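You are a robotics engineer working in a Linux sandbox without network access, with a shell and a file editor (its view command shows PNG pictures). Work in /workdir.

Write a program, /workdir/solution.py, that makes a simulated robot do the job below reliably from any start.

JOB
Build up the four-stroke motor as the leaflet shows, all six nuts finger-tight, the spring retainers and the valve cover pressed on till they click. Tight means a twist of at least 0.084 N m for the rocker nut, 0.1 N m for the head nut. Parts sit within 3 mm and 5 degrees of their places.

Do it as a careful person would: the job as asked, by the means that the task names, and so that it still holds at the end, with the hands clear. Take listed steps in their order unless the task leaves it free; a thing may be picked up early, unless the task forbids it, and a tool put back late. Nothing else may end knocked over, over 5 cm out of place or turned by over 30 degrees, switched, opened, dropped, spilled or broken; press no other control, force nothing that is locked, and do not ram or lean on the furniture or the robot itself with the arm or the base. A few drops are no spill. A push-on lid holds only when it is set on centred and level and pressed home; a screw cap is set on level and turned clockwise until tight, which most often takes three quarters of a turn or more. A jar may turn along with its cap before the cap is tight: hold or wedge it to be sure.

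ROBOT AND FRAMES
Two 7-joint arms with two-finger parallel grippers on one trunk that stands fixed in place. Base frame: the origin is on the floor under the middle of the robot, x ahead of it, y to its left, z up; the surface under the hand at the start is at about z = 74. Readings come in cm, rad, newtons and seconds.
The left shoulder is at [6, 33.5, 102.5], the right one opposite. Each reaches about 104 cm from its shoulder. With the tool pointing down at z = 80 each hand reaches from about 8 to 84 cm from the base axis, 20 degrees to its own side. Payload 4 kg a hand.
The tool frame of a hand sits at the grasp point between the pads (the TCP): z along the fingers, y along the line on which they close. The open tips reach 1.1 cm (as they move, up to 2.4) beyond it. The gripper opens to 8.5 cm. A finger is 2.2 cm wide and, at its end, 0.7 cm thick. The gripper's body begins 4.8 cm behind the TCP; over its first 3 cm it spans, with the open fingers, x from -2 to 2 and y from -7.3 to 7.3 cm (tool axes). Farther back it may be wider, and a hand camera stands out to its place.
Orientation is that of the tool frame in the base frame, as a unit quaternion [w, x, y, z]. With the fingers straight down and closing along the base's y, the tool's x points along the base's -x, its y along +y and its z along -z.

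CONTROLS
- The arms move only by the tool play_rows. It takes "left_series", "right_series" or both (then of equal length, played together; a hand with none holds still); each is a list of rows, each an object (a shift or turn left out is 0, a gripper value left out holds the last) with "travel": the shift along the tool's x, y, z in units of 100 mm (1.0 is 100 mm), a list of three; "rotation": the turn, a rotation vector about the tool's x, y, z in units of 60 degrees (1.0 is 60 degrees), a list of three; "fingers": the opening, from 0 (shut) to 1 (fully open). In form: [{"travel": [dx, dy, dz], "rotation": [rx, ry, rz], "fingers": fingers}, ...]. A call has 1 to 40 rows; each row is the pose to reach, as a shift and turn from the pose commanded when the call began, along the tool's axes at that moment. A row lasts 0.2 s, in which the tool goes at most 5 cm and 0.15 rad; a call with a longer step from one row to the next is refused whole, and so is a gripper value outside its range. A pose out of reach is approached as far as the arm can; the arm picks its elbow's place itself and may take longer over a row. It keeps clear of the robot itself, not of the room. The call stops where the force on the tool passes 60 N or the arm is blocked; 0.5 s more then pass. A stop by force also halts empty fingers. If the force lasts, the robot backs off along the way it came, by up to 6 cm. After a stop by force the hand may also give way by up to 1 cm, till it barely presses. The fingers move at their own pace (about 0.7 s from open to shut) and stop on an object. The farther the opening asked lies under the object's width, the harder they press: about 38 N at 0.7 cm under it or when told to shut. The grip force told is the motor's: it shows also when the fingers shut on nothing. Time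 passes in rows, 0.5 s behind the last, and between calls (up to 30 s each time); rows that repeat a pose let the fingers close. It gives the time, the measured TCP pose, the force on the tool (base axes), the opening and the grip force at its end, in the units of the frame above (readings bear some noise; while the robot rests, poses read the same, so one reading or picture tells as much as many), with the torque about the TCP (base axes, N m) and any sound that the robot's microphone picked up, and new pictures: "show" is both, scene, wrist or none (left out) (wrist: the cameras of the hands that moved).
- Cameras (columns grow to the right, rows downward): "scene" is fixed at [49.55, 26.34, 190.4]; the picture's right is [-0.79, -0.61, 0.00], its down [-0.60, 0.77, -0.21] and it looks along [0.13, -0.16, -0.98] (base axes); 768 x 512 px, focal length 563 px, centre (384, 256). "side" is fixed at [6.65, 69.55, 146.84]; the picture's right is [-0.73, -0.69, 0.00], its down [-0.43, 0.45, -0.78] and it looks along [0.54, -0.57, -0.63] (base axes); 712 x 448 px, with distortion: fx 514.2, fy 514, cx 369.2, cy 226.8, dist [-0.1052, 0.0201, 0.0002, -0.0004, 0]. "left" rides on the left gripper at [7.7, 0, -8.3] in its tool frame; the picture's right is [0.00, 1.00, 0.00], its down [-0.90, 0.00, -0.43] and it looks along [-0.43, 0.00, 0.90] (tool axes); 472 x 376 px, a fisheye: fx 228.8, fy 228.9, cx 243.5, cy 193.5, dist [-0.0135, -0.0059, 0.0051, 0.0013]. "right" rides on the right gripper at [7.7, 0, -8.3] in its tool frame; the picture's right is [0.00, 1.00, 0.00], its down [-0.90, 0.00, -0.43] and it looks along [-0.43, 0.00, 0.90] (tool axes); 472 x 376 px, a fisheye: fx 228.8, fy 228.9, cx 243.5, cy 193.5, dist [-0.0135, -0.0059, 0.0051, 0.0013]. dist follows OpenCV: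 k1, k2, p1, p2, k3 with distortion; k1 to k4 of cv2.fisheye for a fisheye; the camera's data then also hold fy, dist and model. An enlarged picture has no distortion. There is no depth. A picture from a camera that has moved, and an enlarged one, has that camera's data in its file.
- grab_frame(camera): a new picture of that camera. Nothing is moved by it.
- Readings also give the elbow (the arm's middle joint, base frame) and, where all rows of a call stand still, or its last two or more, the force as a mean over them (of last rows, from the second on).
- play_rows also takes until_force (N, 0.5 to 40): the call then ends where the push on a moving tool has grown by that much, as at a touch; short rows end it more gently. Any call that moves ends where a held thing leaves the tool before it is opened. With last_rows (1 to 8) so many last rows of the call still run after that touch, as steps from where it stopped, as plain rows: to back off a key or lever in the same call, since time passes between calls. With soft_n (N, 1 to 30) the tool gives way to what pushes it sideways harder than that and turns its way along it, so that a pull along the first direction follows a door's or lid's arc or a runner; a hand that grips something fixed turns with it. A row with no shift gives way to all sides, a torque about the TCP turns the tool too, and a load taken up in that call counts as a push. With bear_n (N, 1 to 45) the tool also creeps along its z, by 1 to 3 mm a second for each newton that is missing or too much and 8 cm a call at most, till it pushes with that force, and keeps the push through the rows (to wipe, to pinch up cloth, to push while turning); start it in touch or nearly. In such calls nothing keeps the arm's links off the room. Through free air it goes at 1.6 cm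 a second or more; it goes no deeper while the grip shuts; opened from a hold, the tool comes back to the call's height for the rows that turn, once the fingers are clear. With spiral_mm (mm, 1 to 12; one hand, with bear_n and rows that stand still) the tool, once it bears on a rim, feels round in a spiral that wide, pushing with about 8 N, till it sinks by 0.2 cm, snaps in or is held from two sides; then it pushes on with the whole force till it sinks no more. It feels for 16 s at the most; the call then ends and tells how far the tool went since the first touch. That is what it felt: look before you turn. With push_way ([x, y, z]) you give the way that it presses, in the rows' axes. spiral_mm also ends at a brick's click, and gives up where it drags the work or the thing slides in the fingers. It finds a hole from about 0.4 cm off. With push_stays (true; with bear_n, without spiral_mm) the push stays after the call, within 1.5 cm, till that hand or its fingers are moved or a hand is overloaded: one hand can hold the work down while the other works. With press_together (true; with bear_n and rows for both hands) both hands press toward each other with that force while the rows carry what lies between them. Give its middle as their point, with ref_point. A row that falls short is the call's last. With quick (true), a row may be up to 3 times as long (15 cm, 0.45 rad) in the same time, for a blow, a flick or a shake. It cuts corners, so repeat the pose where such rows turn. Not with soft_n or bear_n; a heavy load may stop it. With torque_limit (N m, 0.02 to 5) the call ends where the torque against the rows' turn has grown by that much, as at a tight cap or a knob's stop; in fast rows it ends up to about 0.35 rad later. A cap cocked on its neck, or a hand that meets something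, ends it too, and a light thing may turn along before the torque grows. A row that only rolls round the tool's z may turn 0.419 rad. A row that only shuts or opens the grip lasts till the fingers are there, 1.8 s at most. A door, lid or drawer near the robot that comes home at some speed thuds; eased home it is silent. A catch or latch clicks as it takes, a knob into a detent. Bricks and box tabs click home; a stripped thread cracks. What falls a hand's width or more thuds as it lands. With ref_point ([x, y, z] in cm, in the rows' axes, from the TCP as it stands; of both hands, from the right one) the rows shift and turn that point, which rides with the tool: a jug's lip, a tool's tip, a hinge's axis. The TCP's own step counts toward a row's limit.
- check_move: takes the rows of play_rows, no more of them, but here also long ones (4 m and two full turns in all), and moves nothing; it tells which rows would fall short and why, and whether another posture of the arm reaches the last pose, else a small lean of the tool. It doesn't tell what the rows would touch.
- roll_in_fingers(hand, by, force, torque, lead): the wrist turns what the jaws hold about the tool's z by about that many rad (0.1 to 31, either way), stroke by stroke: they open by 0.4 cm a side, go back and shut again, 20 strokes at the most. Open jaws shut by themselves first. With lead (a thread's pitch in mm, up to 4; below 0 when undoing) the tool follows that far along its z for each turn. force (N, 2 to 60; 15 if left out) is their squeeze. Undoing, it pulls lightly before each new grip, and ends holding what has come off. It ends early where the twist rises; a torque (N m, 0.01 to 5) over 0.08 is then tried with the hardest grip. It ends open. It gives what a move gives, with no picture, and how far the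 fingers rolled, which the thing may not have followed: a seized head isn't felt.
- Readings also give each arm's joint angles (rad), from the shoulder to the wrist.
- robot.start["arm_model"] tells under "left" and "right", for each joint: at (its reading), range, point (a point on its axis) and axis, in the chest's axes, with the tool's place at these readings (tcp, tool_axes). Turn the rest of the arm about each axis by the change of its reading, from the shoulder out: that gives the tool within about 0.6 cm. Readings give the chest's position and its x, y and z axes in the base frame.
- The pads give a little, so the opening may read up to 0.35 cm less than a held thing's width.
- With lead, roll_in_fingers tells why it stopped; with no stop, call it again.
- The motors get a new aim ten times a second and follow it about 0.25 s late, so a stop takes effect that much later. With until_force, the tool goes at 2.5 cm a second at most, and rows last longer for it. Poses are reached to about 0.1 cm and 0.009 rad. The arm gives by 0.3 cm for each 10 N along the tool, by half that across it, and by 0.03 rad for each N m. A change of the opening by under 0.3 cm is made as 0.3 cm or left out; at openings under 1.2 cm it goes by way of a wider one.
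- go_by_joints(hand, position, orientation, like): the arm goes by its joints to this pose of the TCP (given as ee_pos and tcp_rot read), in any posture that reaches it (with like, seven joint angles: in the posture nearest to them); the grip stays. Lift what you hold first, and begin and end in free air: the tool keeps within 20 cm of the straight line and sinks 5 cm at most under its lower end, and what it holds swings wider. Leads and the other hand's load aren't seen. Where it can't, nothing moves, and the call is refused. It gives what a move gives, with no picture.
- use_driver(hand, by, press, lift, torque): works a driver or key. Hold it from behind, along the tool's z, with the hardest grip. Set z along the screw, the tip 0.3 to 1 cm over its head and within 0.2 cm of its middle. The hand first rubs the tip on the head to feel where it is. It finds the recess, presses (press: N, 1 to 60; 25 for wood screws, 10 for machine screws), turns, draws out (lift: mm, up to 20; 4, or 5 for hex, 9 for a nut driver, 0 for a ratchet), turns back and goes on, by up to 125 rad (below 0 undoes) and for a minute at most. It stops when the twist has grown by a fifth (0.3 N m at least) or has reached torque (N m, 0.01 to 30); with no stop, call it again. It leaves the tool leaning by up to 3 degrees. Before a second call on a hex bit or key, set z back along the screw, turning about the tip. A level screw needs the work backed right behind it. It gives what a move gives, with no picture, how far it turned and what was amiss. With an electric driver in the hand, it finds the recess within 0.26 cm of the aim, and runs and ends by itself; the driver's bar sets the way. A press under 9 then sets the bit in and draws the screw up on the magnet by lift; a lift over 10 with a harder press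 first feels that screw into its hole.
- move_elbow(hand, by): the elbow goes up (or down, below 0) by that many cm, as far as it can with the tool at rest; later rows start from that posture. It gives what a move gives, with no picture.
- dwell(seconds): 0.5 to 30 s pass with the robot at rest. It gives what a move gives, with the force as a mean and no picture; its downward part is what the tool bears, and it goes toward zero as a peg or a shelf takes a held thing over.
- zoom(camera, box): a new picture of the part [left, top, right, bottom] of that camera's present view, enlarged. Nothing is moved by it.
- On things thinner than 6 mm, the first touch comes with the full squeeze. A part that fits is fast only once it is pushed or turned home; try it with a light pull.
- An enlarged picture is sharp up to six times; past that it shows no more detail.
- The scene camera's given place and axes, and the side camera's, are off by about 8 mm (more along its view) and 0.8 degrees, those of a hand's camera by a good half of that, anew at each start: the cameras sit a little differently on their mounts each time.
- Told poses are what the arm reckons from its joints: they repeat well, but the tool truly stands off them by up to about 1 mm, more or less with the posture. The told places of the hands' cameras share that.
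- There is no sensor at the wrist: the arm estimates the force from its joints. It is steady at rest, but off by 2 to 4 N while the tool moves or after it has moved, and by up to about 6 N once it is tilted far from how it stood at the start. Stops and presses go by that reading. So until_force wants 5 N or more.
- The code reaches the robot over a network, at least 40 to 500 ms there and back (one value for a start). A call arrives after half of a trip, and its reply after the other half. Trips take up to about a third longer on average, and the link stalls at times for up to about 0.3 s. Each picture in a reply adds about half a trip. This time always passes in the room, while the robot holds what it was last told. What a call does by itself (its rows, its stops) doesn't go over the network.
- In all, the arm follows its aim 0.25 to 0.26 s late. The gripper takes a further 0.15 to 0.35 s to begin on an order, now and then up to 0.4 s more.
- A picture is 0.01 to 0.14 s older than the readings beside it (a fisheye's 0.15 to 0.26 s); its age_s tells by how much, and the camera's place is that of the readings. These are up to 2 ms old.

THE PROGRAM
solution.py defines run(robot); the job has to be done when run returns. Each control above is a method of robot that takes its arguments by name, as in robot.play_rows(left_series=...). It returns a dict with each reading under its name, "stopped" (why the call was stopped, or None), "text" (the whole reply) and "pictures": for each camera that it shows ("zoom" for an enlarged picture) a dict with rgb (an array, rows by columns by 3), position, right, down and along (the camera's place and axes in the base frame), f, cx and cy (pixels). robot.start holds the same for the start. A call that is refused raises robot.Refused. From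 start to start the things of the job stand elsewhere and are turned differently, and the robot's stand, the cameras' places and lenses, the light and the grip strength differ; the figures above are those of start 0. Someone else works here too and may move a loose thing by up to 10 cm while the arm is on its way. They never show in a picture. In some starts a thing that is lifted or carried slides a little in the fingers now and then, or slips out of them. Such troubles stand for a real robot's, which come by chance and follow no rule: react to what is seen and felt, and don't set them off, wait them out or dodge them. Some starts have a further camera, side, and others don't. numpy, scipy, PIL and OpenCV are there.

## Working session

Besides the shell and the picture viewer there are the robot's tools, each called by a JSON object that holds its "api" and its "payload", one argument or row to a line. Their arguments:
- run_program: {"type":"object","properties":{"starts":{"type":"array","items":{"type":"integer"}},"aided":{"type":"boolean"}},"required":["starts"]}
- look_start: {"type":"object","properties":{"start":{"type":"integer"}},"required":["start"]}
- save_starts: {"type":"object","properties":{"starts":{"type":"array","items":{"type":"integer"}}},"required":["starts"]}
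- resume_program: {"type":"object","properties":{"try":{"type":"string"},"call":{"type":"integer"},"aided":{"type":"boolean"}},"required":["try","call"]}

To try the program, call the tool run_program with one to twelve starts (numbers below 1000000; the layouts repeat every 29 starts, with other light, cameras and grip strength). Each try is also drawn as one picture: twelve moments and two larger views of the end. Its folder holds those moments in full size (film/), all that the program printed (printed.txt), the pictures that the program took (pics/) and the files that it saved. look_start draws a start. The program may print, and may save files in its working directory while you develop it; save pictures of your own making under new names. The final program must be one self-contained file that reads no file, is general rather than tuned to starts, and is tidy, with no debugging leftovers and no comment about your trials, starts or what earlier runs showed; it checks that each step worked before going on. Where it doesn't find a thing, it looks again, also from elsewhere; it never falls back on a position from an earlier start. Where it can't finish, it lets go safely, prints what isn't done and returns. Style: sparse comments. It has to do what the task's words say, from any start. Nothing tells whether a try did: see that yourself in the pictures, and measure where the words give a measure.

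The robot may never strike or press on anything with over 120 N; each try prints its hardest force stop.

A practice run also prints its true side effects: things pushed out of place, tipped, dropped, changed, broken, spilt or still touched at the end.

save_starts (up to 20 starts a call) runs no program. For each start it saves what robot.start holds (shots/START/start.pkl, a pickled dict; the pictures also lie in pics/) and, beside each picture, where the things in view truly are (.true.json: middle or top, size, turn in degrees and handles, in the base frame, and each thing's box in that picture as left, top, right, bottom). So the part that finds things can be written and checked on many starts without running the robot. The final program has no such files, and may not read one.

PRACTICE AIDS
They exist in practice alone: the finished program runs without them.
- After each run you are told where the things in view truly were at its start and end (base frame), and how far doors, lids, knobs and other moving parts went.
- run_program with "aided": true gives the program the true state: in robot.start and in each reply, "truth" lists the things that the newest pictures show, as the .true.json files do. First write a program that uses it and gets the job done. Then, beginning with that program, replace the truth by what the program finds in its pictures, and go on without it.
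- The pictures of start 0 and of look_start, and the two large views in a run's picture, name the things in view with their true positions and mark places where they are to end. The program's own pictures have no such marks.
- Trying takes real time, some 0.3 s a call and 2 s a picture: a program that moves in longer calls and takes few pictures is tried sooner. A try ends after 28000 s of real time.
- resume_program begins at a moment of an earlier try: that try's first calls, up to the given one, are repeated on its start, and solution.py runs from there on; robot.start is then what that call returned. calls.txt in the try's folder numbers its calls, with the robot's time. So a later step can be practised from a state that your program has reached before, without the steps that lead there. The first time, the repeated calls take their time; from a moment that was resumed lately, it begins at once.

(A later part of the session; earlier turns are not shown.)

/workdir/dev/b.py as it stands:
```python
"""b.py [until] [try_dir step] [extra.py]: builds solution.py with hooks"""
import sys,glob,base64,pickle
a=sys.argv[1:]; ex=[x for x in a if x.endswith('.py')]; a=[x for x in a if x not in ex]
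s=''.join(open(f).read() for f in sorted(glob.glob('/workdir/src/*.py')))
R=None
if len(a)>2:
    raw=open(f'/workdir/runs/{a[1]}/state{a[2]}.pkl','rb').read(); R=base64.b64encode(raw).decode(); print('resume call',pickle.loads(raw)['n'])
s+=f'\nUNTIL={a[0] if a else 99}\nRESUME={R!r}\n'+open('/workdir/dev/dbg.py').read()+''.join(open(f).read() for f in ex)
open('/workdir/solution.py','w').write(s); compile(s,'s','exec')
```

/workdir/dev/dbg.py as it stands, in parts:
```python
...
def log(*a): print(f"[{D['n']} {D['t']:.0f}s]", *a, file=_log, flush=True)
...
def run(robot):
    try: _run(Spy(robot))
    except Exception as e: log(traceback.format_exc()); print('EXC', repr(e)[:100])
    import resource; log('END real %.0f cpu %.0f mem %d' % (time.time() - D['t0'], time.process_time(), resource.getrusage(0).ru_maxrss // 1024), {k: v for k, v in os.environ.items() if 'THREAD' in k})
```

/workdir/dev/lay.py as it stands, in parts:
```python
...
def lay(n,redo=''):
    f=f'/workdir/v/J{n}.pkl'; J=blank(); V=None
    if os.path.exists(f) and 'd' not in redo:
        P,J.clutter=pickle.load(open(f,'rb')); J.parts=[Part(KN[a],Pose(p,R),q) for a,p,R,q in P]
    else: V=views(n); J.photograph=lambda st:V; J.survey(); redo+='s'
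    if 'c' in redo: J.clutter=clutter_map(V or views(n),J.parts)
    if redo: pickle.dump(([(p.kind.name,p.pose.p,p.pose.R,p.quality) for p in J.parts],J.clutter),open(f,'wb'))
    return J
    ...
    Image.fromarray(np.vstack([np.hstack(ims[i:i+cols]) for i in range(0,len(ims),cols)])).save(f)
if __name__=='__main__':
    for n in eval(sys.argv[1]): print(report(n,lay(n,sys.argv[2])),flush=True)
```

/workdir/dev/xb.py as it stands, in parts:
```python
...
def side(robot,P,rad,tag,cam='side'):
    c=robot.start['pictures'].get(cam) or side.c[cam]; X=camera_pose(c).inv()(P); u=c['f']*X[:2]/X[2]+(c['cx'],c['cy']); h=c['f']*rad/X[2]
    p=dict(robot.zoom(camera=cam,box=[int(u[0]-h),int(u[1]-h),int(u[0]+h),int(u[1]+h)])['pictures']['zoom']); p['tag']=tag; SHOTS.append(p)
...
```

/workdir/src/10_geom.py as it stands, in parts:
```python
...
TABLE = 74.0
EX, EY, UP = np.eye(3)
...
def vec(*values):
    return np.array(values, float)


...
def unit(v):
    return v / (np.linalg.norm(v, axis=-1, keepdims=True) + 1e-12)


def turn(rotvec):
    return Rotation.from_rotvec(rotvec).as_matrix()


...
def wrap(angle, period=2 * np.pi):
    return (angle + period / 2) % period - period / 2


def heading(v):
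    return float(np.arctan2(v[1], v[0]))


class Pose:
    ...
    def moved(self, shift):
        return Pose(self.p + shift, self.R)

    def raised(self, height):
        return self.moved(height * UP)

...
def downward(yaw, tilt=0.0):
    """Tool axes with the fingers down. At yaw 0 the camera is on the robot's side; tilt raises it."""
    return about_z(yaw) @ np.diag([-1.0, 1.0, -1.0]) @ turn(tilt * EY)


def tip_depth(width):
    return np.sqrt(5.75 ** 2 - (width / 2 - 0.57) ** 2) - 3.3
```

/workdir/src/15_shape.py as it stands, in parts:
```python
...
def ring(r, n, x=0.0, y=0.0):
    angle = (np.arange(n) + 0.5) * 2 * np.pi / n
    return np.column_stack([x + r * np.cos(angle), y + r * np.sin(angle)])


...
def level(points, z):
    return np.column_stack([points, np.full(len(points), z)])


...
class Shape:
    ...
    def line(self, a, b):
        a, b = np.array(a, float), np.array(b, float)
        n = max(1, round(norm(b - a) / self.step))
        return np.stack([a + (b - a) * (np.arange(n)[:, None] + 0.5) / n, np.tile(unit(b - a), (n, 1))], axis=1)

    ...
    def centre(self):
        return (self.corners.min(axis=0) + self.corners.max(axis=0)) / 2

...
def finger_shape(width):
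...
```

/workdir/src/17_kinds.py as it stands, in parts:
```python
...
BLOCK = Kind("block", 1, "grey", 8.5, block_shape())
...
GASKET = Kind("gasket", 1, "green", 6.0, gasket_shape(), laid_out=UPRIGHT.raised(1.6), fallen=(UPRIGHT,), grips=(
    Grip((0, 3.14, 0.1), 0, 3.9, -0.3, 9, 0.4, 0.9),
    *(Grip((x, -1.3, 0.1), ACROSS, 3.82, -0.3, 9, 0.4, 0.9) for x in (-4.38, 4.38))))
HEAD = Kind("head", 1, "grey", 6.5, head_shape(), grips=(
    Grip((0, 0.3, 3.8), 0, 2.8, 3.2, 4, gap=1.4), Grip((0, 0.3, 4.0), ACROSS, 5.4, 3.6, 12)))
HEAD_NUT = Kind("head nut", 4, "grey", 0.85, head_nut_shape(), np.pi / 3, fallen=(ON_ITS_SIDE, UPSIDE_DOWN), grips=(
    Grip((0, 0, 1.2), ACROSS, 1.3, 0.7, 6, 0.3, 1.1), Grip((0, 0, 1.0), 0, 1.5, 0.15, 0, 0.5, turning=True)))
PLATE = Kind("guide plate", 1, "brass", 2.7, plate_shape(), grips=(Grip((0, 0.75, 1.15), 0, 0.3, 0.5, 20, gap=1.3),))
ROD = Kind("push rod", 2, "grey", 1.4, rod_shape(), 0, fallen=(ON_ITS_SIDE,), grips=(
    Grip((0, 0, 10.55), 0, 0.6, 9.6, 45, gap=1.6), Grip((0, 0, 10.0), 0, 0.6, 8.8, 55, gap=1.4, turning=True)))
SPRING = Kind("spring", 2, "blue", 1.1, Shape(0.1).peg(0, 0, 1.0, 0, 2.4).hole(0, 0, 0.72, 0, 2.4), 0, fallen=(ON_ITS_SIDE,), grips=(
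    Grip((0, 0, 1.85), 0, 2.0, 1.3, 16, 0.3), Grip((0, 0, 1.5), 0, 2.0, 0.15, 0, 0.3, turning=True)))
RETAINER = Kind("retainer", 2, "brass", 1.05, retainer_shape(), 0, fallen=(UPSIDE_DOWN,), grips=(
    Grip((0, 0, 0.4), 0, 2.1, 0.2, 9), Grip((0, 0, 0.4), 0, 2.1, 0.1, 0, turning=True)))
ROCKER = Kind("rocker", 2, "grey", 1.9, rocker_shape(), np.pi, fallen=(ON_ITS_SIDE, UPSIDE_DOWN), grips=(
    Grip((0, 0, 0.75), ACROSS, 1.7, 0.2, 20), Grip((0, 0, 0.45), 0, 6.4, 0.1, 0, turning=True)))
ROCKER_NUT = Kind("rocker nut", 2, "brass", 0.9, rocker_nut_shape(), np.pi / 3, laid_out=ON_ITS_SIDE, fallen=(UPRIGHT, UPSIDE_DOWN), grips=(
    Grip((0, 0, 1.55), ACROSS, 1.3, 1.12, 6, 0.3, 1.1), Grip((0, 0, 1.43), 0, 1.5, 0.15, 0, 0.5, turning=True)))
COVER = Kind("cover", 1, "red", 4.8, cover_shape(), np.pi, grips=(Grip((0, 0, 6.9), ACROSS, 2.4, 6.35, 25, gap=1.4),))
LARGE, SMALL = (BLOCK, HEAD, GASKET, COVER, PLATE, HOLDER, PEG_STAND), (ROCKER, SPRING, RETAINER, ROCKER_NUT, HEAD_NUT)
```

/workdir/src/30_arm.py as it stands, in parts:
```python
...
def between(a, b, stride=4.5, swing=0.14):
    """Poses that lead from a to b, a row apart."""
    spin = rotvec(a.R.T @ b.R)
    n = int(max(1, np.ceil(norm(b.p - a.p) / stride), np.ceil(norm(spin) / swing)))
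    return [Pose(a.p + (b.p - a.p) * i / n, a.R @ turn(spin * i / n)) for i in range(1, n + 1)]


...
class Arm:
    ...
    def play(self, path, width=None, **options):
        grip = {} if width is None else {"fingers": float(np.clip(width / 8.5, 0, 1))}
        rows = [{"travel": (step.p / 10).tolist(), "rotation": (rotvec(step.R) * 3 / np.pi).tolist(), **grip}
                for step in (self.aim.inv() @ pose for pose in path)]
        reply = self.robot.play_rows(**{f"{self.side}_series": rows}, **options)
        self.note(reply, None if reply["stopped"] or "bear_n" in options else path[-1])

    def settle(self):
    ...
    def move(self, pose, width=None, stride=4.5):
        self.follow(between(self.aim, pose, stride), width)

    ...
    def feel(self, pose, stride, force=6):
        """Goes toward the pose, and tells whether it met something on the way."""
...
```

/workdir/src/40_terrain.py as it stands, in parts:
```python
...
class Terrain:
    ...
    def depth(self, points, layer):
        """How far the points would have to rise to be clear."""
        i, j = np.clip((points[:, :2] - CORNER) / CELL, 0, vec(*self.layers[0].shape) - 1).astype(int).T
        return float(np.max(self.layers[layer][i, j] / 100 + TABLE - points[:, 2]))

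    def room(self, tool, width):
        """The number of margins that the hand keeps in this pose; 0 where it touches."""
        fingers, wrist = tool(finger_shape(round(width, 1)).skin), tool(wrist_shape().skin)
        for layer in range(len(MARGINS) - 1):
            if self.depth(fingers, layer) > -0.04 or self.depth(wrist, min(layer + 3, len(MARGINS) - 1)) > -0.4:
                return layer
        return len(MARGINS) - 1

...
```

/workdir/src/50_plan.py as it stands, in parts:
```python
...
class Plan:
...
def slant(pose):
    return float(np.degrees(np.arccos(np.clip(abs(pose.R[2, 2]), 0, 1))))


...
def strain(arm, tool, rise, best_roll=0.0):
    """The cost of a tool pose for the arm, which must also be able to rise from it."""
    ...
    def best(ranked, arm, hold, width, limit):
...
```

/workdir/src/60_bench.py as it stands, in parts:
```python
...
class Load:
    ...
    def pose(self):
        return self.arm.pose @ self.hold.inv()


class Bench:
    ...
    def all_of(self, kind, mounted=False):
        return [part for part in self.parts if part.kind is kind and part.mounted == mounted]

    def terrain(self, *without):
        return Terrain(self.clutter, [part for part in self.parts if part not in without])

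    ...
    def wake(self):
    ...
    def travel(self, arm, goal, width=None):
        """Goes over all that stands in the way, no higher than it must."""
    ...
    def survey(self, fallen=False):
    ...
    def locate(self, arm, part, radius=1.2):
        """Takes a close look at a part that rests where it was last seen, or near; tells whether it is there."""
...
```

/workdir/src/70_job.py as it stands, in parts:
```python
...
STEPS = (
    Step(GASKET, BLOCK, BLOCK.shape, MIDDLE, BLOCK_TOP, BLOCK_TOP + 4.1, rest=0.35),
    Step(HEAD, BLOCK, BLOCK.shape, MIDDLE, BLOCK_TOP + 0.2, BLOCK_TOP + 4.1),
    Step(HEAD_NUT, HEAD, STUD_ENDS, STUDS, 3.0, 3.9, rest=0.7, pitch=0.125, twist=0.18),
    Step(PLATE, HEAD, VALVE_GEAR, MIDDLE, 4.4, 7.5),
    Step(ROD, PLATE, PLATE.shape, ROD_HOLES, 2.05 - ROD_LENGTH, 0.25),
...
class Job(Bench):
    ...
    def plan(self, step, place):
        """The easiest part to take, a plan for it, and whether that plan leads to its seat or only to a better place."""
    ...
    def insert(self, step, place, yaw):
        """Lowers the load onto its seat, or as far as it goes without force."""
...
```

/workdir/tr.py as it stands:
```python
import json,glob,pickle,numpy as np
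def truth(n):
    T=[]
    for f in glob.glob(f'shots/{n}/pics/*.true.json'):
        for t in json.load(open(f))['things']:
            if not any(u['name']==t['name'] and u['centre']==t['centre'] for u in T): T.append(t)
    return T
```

View /workdir/v/a.png

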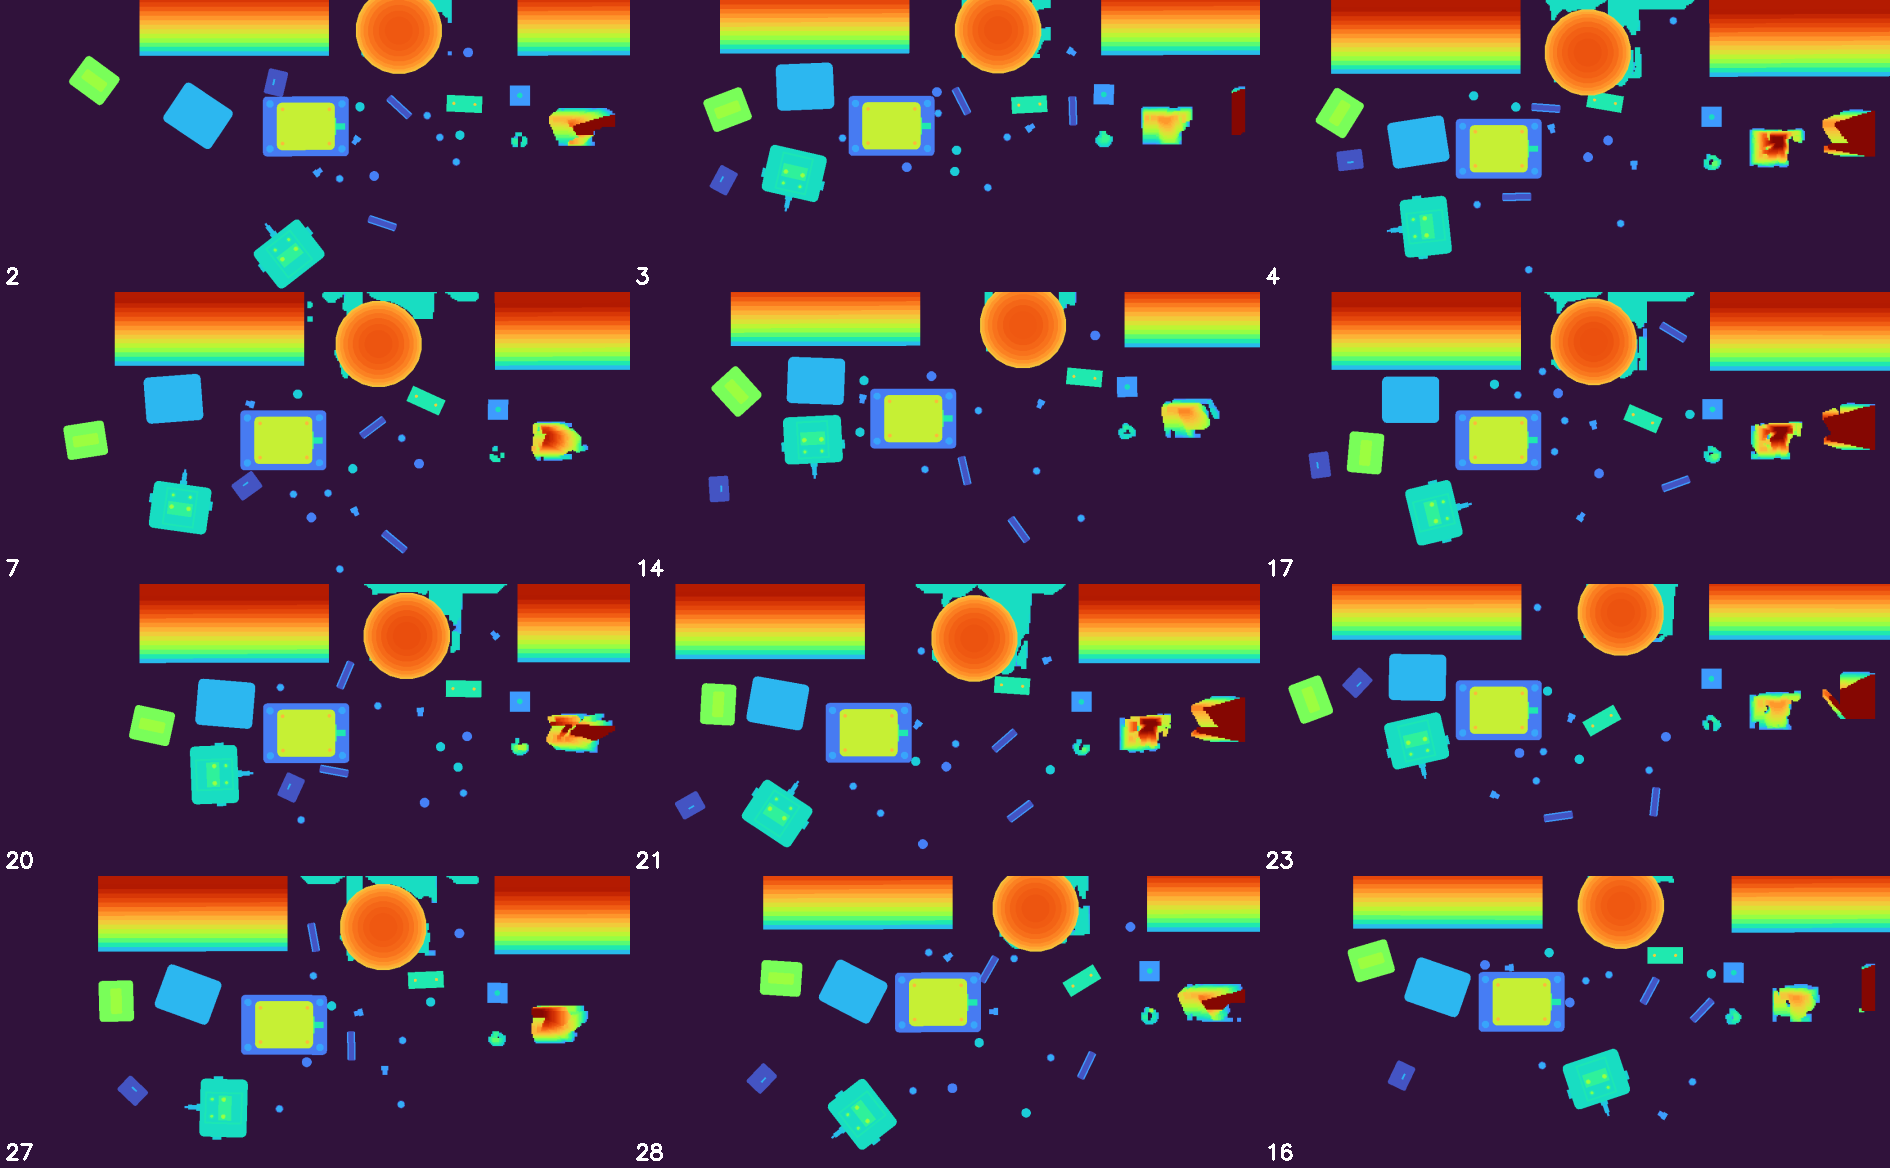

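```bash
cd /workdir; cat > dev/dry.py <<'E'
from lay import *
def dry(J):
    out=[]; T=time.time()
    for step in STEPS:
        for place in step.places:
            for k in range(3):
                try: part,p,final=J.plan(step,place)
                except Trouble as e: out.append(f'FAIL {step.kind.name} {[q.centre[:2].round().tolist() for q in J.all_of(step.kind)]}'); break
                if p.cost>6.5 or (not final and step.kind is not ROCKER_NUT): out.append(f"{step.kind.name}({part.centre[0]:.0f},{part.centre[1]:.0f}){p.arm.side[0]}{'' if final else ' ST'} c{p.cost:.0f} g{part.kind.grips.index(p.grip)} s{slant(p.start@p.hold):.0f}/{slant(p.goal@p.hold):.0f}")
                part.pose=p.goal.raised(-step.rest*final); part.mounted=final
                if final: break
    return out+['%.0fs'%(time.time()-T)]
if __name__=='__main__':
    for n in eval(sys.argv[1]): print(n,'; '.join(dry(lay(n))),flush=True)
E
cat > dev/dry.sh <<'E'
cd /workdir; python dev/dry.py "list(${1:-range(1,29)})[::2]" > v/l1.txt & python dev/dry.py "list(${1:-range(1,29)})[1::2]" > v/l2.txt; wait; sort -n v/l1.txt v/l2.txt
E
bash dev/dry.sh
```

```text
1 head nut(54,-27)r ST c1 g0 s2/2; head nut(75,6)l ST c6 g0 s25/25; FAIL head nut [[77.0, -22.0]]; guide plate(61,15)l ST c0 g0 s0/0; spring(76,-28)r ST c7 g0 s25/25; retainer(62,7)l ST c10 g0 s30/30; FAIL retainer [[75.0, -1.0]]; rocker(78,-10)r ST c9 g0 s30/30; rocker nut(55,5)l ST c16 g1 s40/50; FAIL rocker nut [[71.0, -44.0]]; 11s
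2 FAIL guide plate [[77.0, 9.0]]; push rod(72,-31)l c12 g0 s40/40; FAIL push rod [[72.0, -36.0]]; retainer(83,-34)r ST c4 g0 s12/12; FAIL rocker nut [[64.0, -9.0], [57.0, -1.0]]; FAIL rocker nut [[64.0, -9.0], [57.0, -1.0]]; 6s
3 head nut(65,-14)r ST c1 g0 s0/0; head nut(64,23)l ST c4 g0 s20/20; head nut(70,2)r ST c7 g0 s25/25; retainer(58,8)l ST c8 g0 s25/25; FAIL retainer [[75.0, 2.0]]; rocker nut(67,-19)r ST c15 g1 s55/35; FAIL rocker nut [[83.0, -28.0]]; 12s
4 head nut(90,-22)r ST c7 g0 s25/25; FAIL push rod [[73.0, -4.0]]; FAIL spring [[71.0, 13.0]]; rocker(71,6)l c7 g0 s9/9; rocker(51,13)l ST c13 g0 s40/40; FAIL rocker nut [[66.0, 5.0], [58.0, -13.0]]; FAIL rocker nut [[66.0, 5.0], [58.0, -13.0]]; 6s
5 FAIL head nut [[71.0, -4.0]]; spring(64,-9)r c7 g0 s16/16; FAIL rocker [[64.0, -29.0]]; rocker nut(56,-37)r ST c15 g1 s55/35; rocker nut(50,-28)r ST c15 g1 s45/45; 7s
6 FAIL head nut [[74.0, -2.0]]; spring(52,6)r c7 g0 s16/16; retainer(76,-9)l ST c17 g0 s35/35; rocker(50,-2)r ST c8 g0 s30/30; rocker nut(47,-36)r ST c15 g1 s45/45; rocker nut(57,-16)r ST c17 g1 s35/55; 9s
7 guide plate(52,15)r ST c4 g0 s20/20; FAIL spring [[72.0, 4.0]]; FAIL rocker nut [[70.0, 14.0], [46.0, -9.0]]; FAIL rocker nut [[70.0, 14.0], [46.0, -9.0]]; 5s
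8 head nut(77,-2)r ST c3 g0 s12/12; head nut(52,8)r ST c4 g0 s20/20; spring(71,-18)r ST c5 g0 s25/25; rocker nut(60,-25)r ST c16 g1 s45/45; FAIL rocker nut [[75.0, 2.0]]; 11s
9 FAIL head nut [[73.0, 6.0]]; spring(53,10)r c7 g0 s16/16; retainer(69,-7)r ST c4 g0 s16/16; FAIL rocker [[71.0, -1.0]]; rocker nut(64,-6)r ST c15 g1 s50/40; FAIL rocker nut [[71.0, 11.0]]; 9s
10 head nut(52,6)l ST c4 g0 s20/20; retainer(53,12)r ST c11 g0 s30/30; rocker nut(57,-19)r ST c16 g1 s45/45; FAIL rocker nut [[61.0, -8.0]]; 11s
11 head nut(68,-20)r ST c1 g0 s0/0; head nut(64,6)r ST c5 g0 s20/20; head nut(59,10)l ST c6 g0 s25/25; push rod(78,-13)l c8 g0 s30/30; FAIL rocker [[56.0, 19.0]]; rocker nut(66,-9)r ST c15 g1 s50/40; rocker nut(75,-3)r ST c15 g1 s45/45; 13s
12 spring(70,13)l ST c7 g0 s25/25; rocker nut(69,-33)r ST c15 g1 s50/40; rocker nut(53,-26)l ST c15 g1 s50/40; 5s
13 retainer(52,2)l ST c6 g0 s25/25; FAIL retainer [[71.0, 6.0]]; FAIL rocker nut [[65.0, -17.0], [74.0, 11.0]]; FAIL rocker nut [[65.0, -17.0], [74.0, 11.0]]; 8s
14 head nut(69,-7)r ST c1 g0 s0/0; head nut(56,4)r ST c2 g0 s12/12; retainer(85,-33)r ST c7 g0 s25/25; FAIL retainer [[76.0, 3.0]]; FAIL rocker nut [[71.0, 18.0], [70.0, -21.0]]; FAIL rocker nut [[71.0, 18.0], [70.0, -21.0]]; 8s
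15 FAIL rocker nut [[74.0, 2.0], [71.0, 22.0]]; FAIL rocker nut [[74.0, 2.0], [71.0, 22.0]]; 6s
16 head nut(72,-2)r ST c1 g0 s4/4; head nut(73,-8)r ST c3 g0 s16/16; FAIL spring [[78.0, 6.0]]; retainer(67,1)r ST c8 g0 s25/25; FAIL retainer [[75.0, 20.0]]; rocker nut(42,-19)l ST c18 g1 s30/60; FAIL rocker nut [[75.0, 15.0]]; 12s
17 head nut(60,5)l ST c2 g0 s12/12; FAIL head nut [[72.0, 13.0], [77.0, 7.0]]; FAIL head nut [[72.0, 13.0], [77.0, 7.0]]; retainer(73,4)r ST c7 g0 s25/25; FAIL rocker [[86.0, -22.0]]; rocker nut(45,-1)r ST c15 g1 s55/35; FAIL rocker nut [[65.0, -4.0]]; 11s
18 head nut(60,-9)r ST c6 g0 s20/20; head nut(53,1)l ST c7 g0 s25/25; rocker nut(69,-35)r ST c15 g1 s45/45; rocker nut(50,-19)r ST c16 g1 s45/45; 10s
19 rocker nut(54,10)l ST c15 g1 s50/40; rocker nut(59,-28)r ST c17 g1 s40/50; 5s
20 head nut(72,8)l ST c9 g0 s30/30; guide plate(50,5)r ST c1 g0 s9/9; FAIL rocker [[75.0, -7.0], [53.0, -4.0]]; FAIL rocker [[75.0, -7.0], [53.0, -4.0]]; FAIL rocker nut [[67.0, -23.0], [84.0, -40.0]]; FAIL rocker nut [[67.0, -23.0], [84.0, -40.0]]; 8s
21 head nut(50,20)r ST c2 g0 s9/9; head nut(80,5)l ST c20 g0 s45/45; FAIL rocker nut [[78.0, -23.0], [64.0, 6.0]]; FAIL rocker nut [[78.0, -23.0], [64.0, 6.0]]; 6s
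22 FAIL head nut [[70.0, 1.0]]; push rod(73,-25)r c8 g0 s2/2; FAIL push rod [[72.0, -30.0]]; rocker nut(43,-4)l ST c17 g1 s35/55; FAIL rocker nut [[69.0, 8.0]]; 6s
23 FAIL head nut [[90.0, 8.0]]; spring(71,6)l c7 g0 s16/16; retainer(61,-20)r ST c2 g0 s0/0; retainer(57,12)l ST c6 g0 s25/25; rocker nut(48,18)l ST c15 g1 s55/35; FAIL rocker nut [[65.0, 1.0]]; 8s
24 head nut(50,20)l c7 g0 s4/4; head nut(61,5)r ST c3 g0 s16/16; retainer(54,6)l c8 g0 s2/2; rocker nut(47,-13)l ST c15 g1 s55/35; FAIL rocker nut [[46.0, 16.0]]; 7s
25 head nut(72,4)r ST c11 g0 s35/35; retainer(49,10)l c8 g0 s2/2; rocker nut(45,-2)r ST c15 g1 s45/45; FAIL rocker nut [[63.0, -27.0]]; 8s
26 FAIL head nut [[78.0, 13.0]]; push rod(78,-15)r c9 g0 s30/30; push rod(77,-20)r c7 g0 s25/25; FAIL retainer [[75.0, 25.0]]; FAIL rocker [[76.0, -2.0]]; rocker nut(46,13)l ST c15 g1 s50/40; FAIL rocker nut [[77.0, 19.0]]; 6s
27 head nut(73,0)r ST c16 g0 s45/45; retainer(54,2)l ST c8 g0 s25/25; FAIL rocker [[81.0, 0.0]]; rocker nut(65,-10)r ST c15 g1 s45/45; rocker nut(52,-16)r ST c17 g1 s35/55; 10s
28 head nut(77,-15)r ST c14 g0 s40/40; FAIL head nut [[78.0, 4.0]]; guide plate(50,41)l ST c1 g0 s4/4; guide plate(44,10)l ST c1 g0 s4/4; guide plate(44,10)l ST c1 g0 s4/4; retainer(84,-41)r ST c6 g0 s16/16; FAIL rocker [[74.0, -10.0]]; rocker nut(65,-11)r ST c15 g1 s50/40; FAIL rocker nut [[77.0, -1.0]]; 11s
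```

```bash
cd /workdir; cat > dev/fe.py <<'E'
from lay import *
def feas(J,part,T):
    k=part.kind; out={}
    if k is ROD: c,w,yaws=part.pose(10.55*UP),.6,[(y,0) for y in np.arange(0,360,10)]
    else:
        c=vec(*part.centre[:2],TABLE+{HEAD_NUT:1.1,SPRING:1.6,RETAINER:.45,ROCKER:.7,ROCKER_NUT:.65,PLATE:1.15}[k]); w=k.grips[0].width
        y0=np.degrees(heading(part.pose.R[:,2]) if k is ROCKER_NUT else part.pose.yaw+k.grips[0].yaw)
        if k is PLATE: c=part.pose(k.grips[0].centre)
        per={HEAD_NUT:60,SPRING:1,RETAINER:1}.get(k,180)
        yaws=[(y0+d,abs(wrap(d,per))) for d in np.arange(0,360,10)]
    for side in (0,7,-7,15,-15,25,-25):
      for y,mis in yaws:
        ww=w+1.0 if k not in (ROCKER,ROCKER_NUT,PLATE) else (w*np.cos(np.radians(mis))+{ROCKER:2.2,PLATE:1.3,ROCKER_NUT:1.9}[k]*np.sin(np.radians(mis))+1 if mis<35 or k is ROCKER_NUT else 7.4 if mis>85 and k is ROCKER else 0)
        if not ww: continue
        for t in (0,4,8,12,16,20,25,30,35,40,45,50,55):
          for s in (1,-1)[:1+(t>0)]:
            R=downward(np.radians(y),np.radians(t*s))@turn(np.radians(side)*EX)
            tip=c+R[:,2]*.4; tool=Pose(tip-R[:,2]*tip_depth(w),R)
            if min(strain(a,tool,2) for a in J.arms.values())==np.inf: continue
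            low=tool(finger_shape(round(ww,1)).corners)[:,2].min()
            tool=tool.raised(max(0,TABLE+.1-low))
            if T.room(tool,ww)>=2:
                key=(abs(side),int(mis>1)); out[key]=min(out.get(key,(99,)),(t,int(mis)))
    return out
if __name__=='__main__':
  for n in eval(sys.argv[1]):
    J=lay(n); line=[]
    for part in J.parts:
        if part.kind in SMALL+(PLATE,ROD):
            T=J.terrain(part,*[p for p in J.parts if p.kind in SMALL+(PLATE,GASKET,HEAD,COVER)])
            if part.centre[0]<66 and T.depth(part.centre+np.vstack([level(ring(r,24),0) for r in (3,6)]),0)<3: continue
            o=feas(J,part,T)
            if (0,0) not in o or o[0,0][0]>35: line.append(f"{part.kind.name}({part.centre[0]:.0f},{part.centre[1]:.0f}) "+' '.join(f"s{a}{'m'*b}:{v[0]}"+(f'/{v[1]}' if b else '') for (a,b),v in sorted(o.items())[:4]))
    print(n,'; '.join(line),flush=True)
E
time (python dev/fe.py "range(1,29,2)" > v/l1.txt & python dev/fe.py "range(2,29,2)" > v/l2.txt; wait); sort -n v/l1.txt v/l2.txt
```

```text
1 retainer(75,-1) ; head nut(75,6) s15:0 s15m:0/10 s25:4 s25m:0/10; head nut(77,-22) s0m:25/20 s7:20 s7m:25/10 s15:20
2 guide plate(77,9) s15:4 s15m:0/20 s25:12 s25m:0/20; rocker nut(64,-9) s0m:8/50 s7:12 s7m:8/10 s15:0
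3 rocker nut(83,-28) s0m:12/20 s7:8 s7m:8/10 s15:0
4 rocker(71,6) s0m:4/10 s7:0 s7m:4/10 s15:12; rocker(51,13) s0:40 s0m:4/90 s7:25 s7m:4/90; rocker nut(66,5) s0m:4/70 s7:12 s7m:0/50 s15:4; push rod(73,-4) s0:55 s7:55 s15:50 s25:50
5 head nut(71,-4) 
6 head nut(74,-2) s0m:8/20 s7:0 s7m:0/10 s15:8
7 rocker nut(70,14) s7m:4/80 s15m:4/70 s25m:0/70
8 spring(71,-18) s25:35
9 rocker(71,-1) s7m:0/30 s15m:4/20 s25:0 s25m:4/10; rocker nut(71,11) s0m:8/60 s7m:25/80 s15m:0/30 s25:4
10 
11 rocker nut(75,-3) s0m:16/50 s7:30 s7m:12/30 s15:12
12 
13 
14 retainer(85,-33) s7:12 s15:0 s25:12; retainer(76,3) s15:4 s25:4; rocker nut(71,18) s0m:8/70 s7m:4/60 s15:0 s15m:0/10
15 rocker nut(74,2) s7m:40/50 s15m:30/50 s25m:25/40; rocker nut(71,22) s7:4 s7m:8/10 s15m:0/10 s25:16
16 retainer(75,20) s7:4 s15:0 s25:0; spring(78,6) s7:12 s15:12 s25:4; rocker nut(75,15) 
17 rocker(86,-22) s7m:16/10 s15:8 s15m:8/10 s25:12; head nut(72,13) s0m:0/10 s7:0 s7m:0/10 s15:4; head nut(77,7) s0m:40/30 s7m:16/20 s15:16 s15m:8/20
18 
19 
20 rocker(75,-7) s0m:8/20 s7m:4/90 s15m:16/10 s25m:25/10; rocker(53,-4) s0m:16/90 s7m:8/30 s15:12 s15m:4/90; rocker nut(84,-40) s7m:16/60 s15:0 s15m:0/10 s25:4
21 rocker nut(78,-23) s0m:4/40 s7m:0/10 s15:0 s15m:0/30; rocker nut(64,6) s0m:20/50 s7:20 s7m:8/20 s15:0
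22 head nut(70,1) ; rocker nut(69,8) s0m:0/30 s7:4 s7m:0/10 s15:0; push rod(72,-30) ; push rod(73,-25) s0:50 s7:45 s15:45 s25:40
23 head nut(90,8) s0m:55/20 s7m:55/10 s15:50 s15m:50/20
24 
25 
26 rocker(76,-2) s0m:16/90 s7m:16/90 s15:40 s15m:12/30; retainer(75,25) s15:4 s25:0; head nut(78,13) s7:8 s7m:8/10 s15m:0/30 s25:50; rocker nut(77,19) s0m:4/50 s7m:0/20 s15m:4/30 s25m:8/20
27 rocker(81,0) s0m:30/10 s7:20 s7m:20/30 s15m:12/10; head nut(73,0) s0:40 s0m:8/20 s7:0 s7m:4/10
28 head nut(78,4) s15m:4/10 s25m:20/20; rocker nut(77,-1) s15m:4/60 s25m:12/70
real	7m5.672s
user	12m43.808s
sys	0m0.840s
```

```bash
cd /workdir; cp v/l1.txt v/fe1.txt; cp v/l2.txt v/fe2.txt; python - <<'E'
import sys; sys.path.insert(0,'dev')
from lay import *
ims=[]
for n,y in ((1,-3),(5,-4),(8,-14),(16,14),(22,-14),(4,0),(23,5),(26,15),(15,10)):
    J=lay(n); T=J.terrain(); im=cv2.applyColorMap(np.uint8(np.sqrt(T.layers[0]/3000)*255),cv2.COLORMAP_TURBO)[...,::-1]
    j=int((y+76)*10); im=np.ascontiguousarray(im[300:750,j-300:j+300][::-1,::-1]); cv2.putText(im,f'{n} y={y}',(5,440),0,.7,(255,255,255),2); ims.append(im)
    print(n,[p.pose.p[:2].round(1) for p in J.parts if p.kind is BLOCK])
Image.fromarray(np.vstack([np.hstack(ims[i:i+3]) for i in (0,3,6)])).save('v/a.png')
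E
```

```text
1 [array([67., -3.])]
5 [array([61.8,  1.9])]
8 [array([62.1,  7.1])]
16 [array([67. , 11.9])]
22 [array([62. , -3.1])]
4 [array([61.9, 17. ])]
23 [array([66.9, 16.9])]
26 [array([67. , 16.9])]
15 [array([62.1, 17. ])]
```

View /workdir/v/a.png

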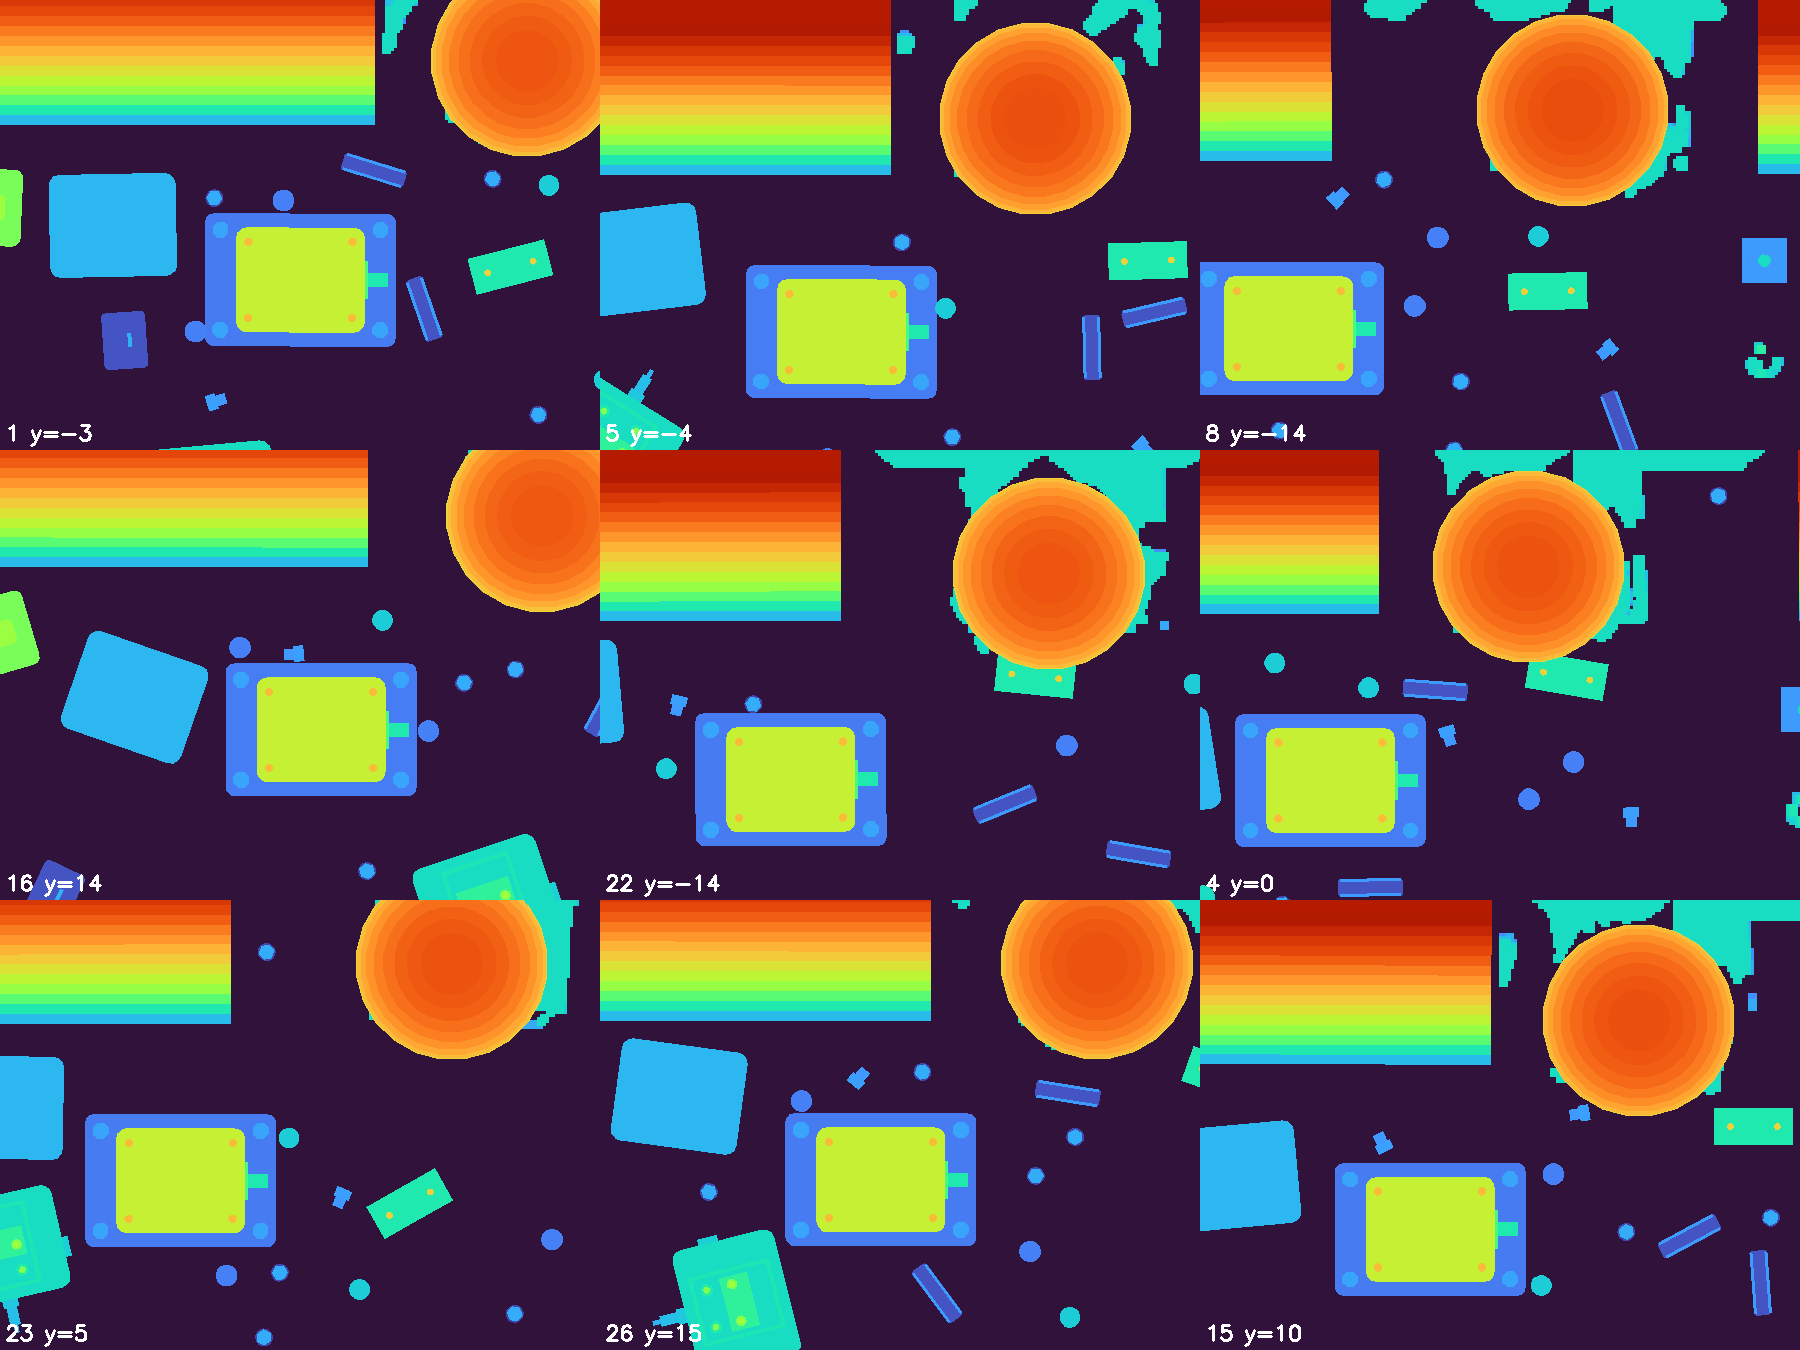

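```bash
cd /workdir
cat > dev/x1.py <<'E'
def _run(robot):
    J=Job(robot); J.wake(); J.survey()
    n=int(robot.start['left_ee_pos'][0]*100)%2
    for kind,k,side,tilt,rear in ((RETAINER,0,22,6,0),(HEAD_NUT,0,22,6,0),(HEAD_NUT,1,15,10,.5),(SPRING,0,20,6,0),(SPRING,1,15,8,.6),(ROCKER,0,22,8,0),(ROCKER_NUT,0,22,6,0),(ROCKER_NUT,1,10,10,0),(PLATE,0,20,5,0)):
        part=sorted(J.all_of(kind),key=lambda p:p.quality)[::-1][k]; T=J.terrain(part); best=None
        for arm in J.arms.values():
          for yaw in np.arange(24)*np.pi/12:
           for s in (1,-1):
            R=downward(yaw,np.radians(tilt))@turn(np.radians(side*s)*EX)
            corner=vec(.8*-np.sign(R[2,0]),.6*-np.sign(R[2,1]),tip_depth(0))
            for sg in (1,-1):
                d=sg*unit(R[:,1]*(1,1,0)); top=part.pose(kind.shape.corners)[:,2].max()
                tool=Pose(vec(*part.centre[:2],top)-rear*d-R@corner,R)
                c=strain(arm,tool,3)+strain(arm,tool.moved(6*d),3)
                if c<(best[0] if best else 99) and min(T.room(tool.moved(t*d),0) for t in (0,3,6))>=4 and T.depth(np.array([vec(*part.centre[:2],TABLE)+t*d for t in range(9)]),-1)<=0: best=(c,arm,R,corner,d,top)
        if not best: log('NONE',kind.name); continue
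        c,arm,R,corner,d,top=best
        f=lambda:Pose(vec(*part.centre[:2],top)-rear*d-R@corner,R)
        J.travel(arm,f().raised(3),2.5); J.locate(arm,part); arm.move(f().raised(.6),0); arm.feel(f().raised(-.6),.12,5); p0=arm.pose.p; c0=part.centre
        arm.play(between(arm.aim,arm.aim.moved(6*d),.4),bear_n=6,push_way=(-arm.aim.R[2]).tolist()); p1=arm.pose.p
        arm.move(arm.aim.raised(3.5),2.5); arm.settle(); part.pose=part.pose.moved((p1-p0)*(1,1,0)); ok=J.locate(arm,part,2.5)
        log('DRAG',kind.name,'d',d,'dip %.2f'%(f().p[2]-p0[2]),'tool moved',p1-p0,'part',part.centre-c0,ok)
E
python dev/b.py 0 dev/x1.py
```

```text
(no output)
```

{"api": "run_program", "payload": {
  "starts": [19,18],
  "aided": true
}}

```text
start 19: the program ran to its end; ended at 395 s after 232 calls; force stops 0; side effects: none; picture: runs/031_start19/film.png
truly, at the start (base frame, cm): head gasket middle [72.6, 32.8, 75.7], turned -93.0 degrees; cylinder head middle [57.4, 28.8, 77.7], turned 8.0 degrees; guide plate middle [47.5, 6.9, 74.8], turned -133.0 degrees; push rod middle [75.8, -17.4, 80.1], turned -85.0 degrees; blue valve spring middle [60.9, -3.1, 75.2], turned 145.0 degrees; rocker arm middle [55.5, 3.8, 74.6], turned 144.0 degrees; push rod middle [76.2, -22.4, 80.1], turned -85.0 degrees; blue valve spring middle [74.0, -5.9, 75.2], turned 129.0 degrees; rocker arm middle [67.4, -21.7, 74.6], turned 10.0 degrees; head nut middle [41.8, -8.4, 74.8], turned -118.0 degrees; head nut middle [41.4, -16.4, 74.8], turned -62.0 degrees; head nut middle [64.4, -14.1, 74.8], turned 112.0 degrees; head nut middle [45.5, -2.2, 74.8], turned 113.0 degrees; spring retainer middle [65.5, -5.3, 74.4], turned 9.0 degrees; spring retainer middle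 [60.0, -17.6, 74.4], turned 97.0 degrees; rocker nut middle [54.3, 10.5, 74.6], turned -85.0 degrees
truly, at the end (base frame, cm): head gasket middle [72.6, 32.8, 75.7], turned -93.0 degrees; cylinder head middle [57.4, 28.8, 77.7], turned 8.0 degrees; guide plate middle [45.6, 10.1, 74.8], turned -132.0 degrees; push rod middle [75.8, -17.4, 80.1], turned -85.0 degrees; blue valve spring middle [57.3, -5.5, 75.2], turned 144.0 degrees; rocker arm middle [53.0, -1.2, 74.6], turned 144.0 degrees; push rod middle [76.2, -22.4, 80.1], turned -85.0 degrees; blue valve spring middle [69.0, -6.7, 75.0], turned 94.0 degrees; rocker arm middle [67.4, -21.7, 74.6], turned 10.0 degrees; head nut middle [37.4, -12.2, 74.8], turned -119.0 degrees; head nut middle [41.4, -16.4, 74.8], turned -62.0 degrees; head nut middle [63.4, -11.3, 74.8], turned -75.0 degrees; head nut middle [45.5, -2.2, 74.8], turned 113.0 degrees; spring retainer middle [65.5, -5.3, 74.4], turned 9.0 degrees; spring retainer middle [60.1, -16.5, 74.4], turned 97.0 degrees; rocker nut middle [52.9, 10.8, 74.7], turned 170.0 degrees

start 18: the program ran to its end; ended at 308 s after 219 calls; force stops 0; side effects: none; picture: runs/031_start18/film.png
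truly, at the start (base frame, cm): head gasket middle [67.9, 23.1, 75.7], turned -112.0 degrees; cylinder head middle [48.6, 22.3, 77.7], turned -21.0 degrees; guide plate middle [64.6, 49.3, 74.8], turned 163.0 degrees; push rod middle [66.7, -21.3, 80.1], turned -112.0 degrees; blue valve spring middle [48.3, -14.1, 75.2], turned -159.0 degrees; rocker arm middle [63.5, -37.7, 74.6], turned -40.0 degrees; push rod middle [64.7, -25.8, 80.1], turned -112.0 degrees; blue valve spring middle [58.7, -17.7, 75.2], turned -50.0 degrees; rocker arm middle [39.9, -14.4, 74.6], turned 101.0 degrees; head nut middle [72.2, -8.5, 74.8], turned 170.0 degrees; head nut middle [59.9, -8.4, 74.8], turned 171.0 degrees; head nut middle [53.3, 0.9, 74.8], turned -58.0 degrees; head nut middle [63.5, -10.5, 74.8], turned 124.0 degrees; spring retainer middle [72.8, 10.0, 74.4], turned 19.0 degrees; spring retainer middle [67.5, -11.0, 74.4], turned -102.0 degrees; rocker nut middle [68.9, -34.9, 74.6], turned -72.0 degrees
truly, at the end (base frame, cm): head gasket middle [67.9, 23.1, 75.7], turned -112.0 degrees; cylinder head middle [48.6, 22.3, 77.7], turned -21.0 degrees; guide plate middle [64.3, 54.8, 74.8], turned 160.0 degrees; push rod middle [66.7, -21.3, 80.1], turned -112.0 degrees; blue valve spring middle [48.3, -14.1, 75.2], turned -159.0 degrees; rocker arm middle [63.5, -37.7, 74.6], turned -40.0 degrees; push rod middle [64.7, -25.8, 80.1], turned -112.0 degrees; blue valve spring middle [59.4, -19.4, 75.0], turned 18.0 degrees; rocker arm middle [44.5, -11.4, 74.6], turned 99.0 degrees; head nut middle [72.2, -8.5, 74.8], turned 170.0 degrees; head nut middle [59.9, -8.4, 74.8], turned 171.0 degrees; head nut middle [53.3, 0.9, 74.8], turned -58.0 degrees; head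 nut middle [59.5, -13.0, 74.8], turned 126.0 degrees; spring retainer middle [72.8, 10.0, 74.4], turned 19.0 degrees; spring retainer middle [67.5, -11.0, 74.4], turned -102.0 degrees; rocker nut middle [68.7, -34.8, 74.7], turned -159.0 degrees
```

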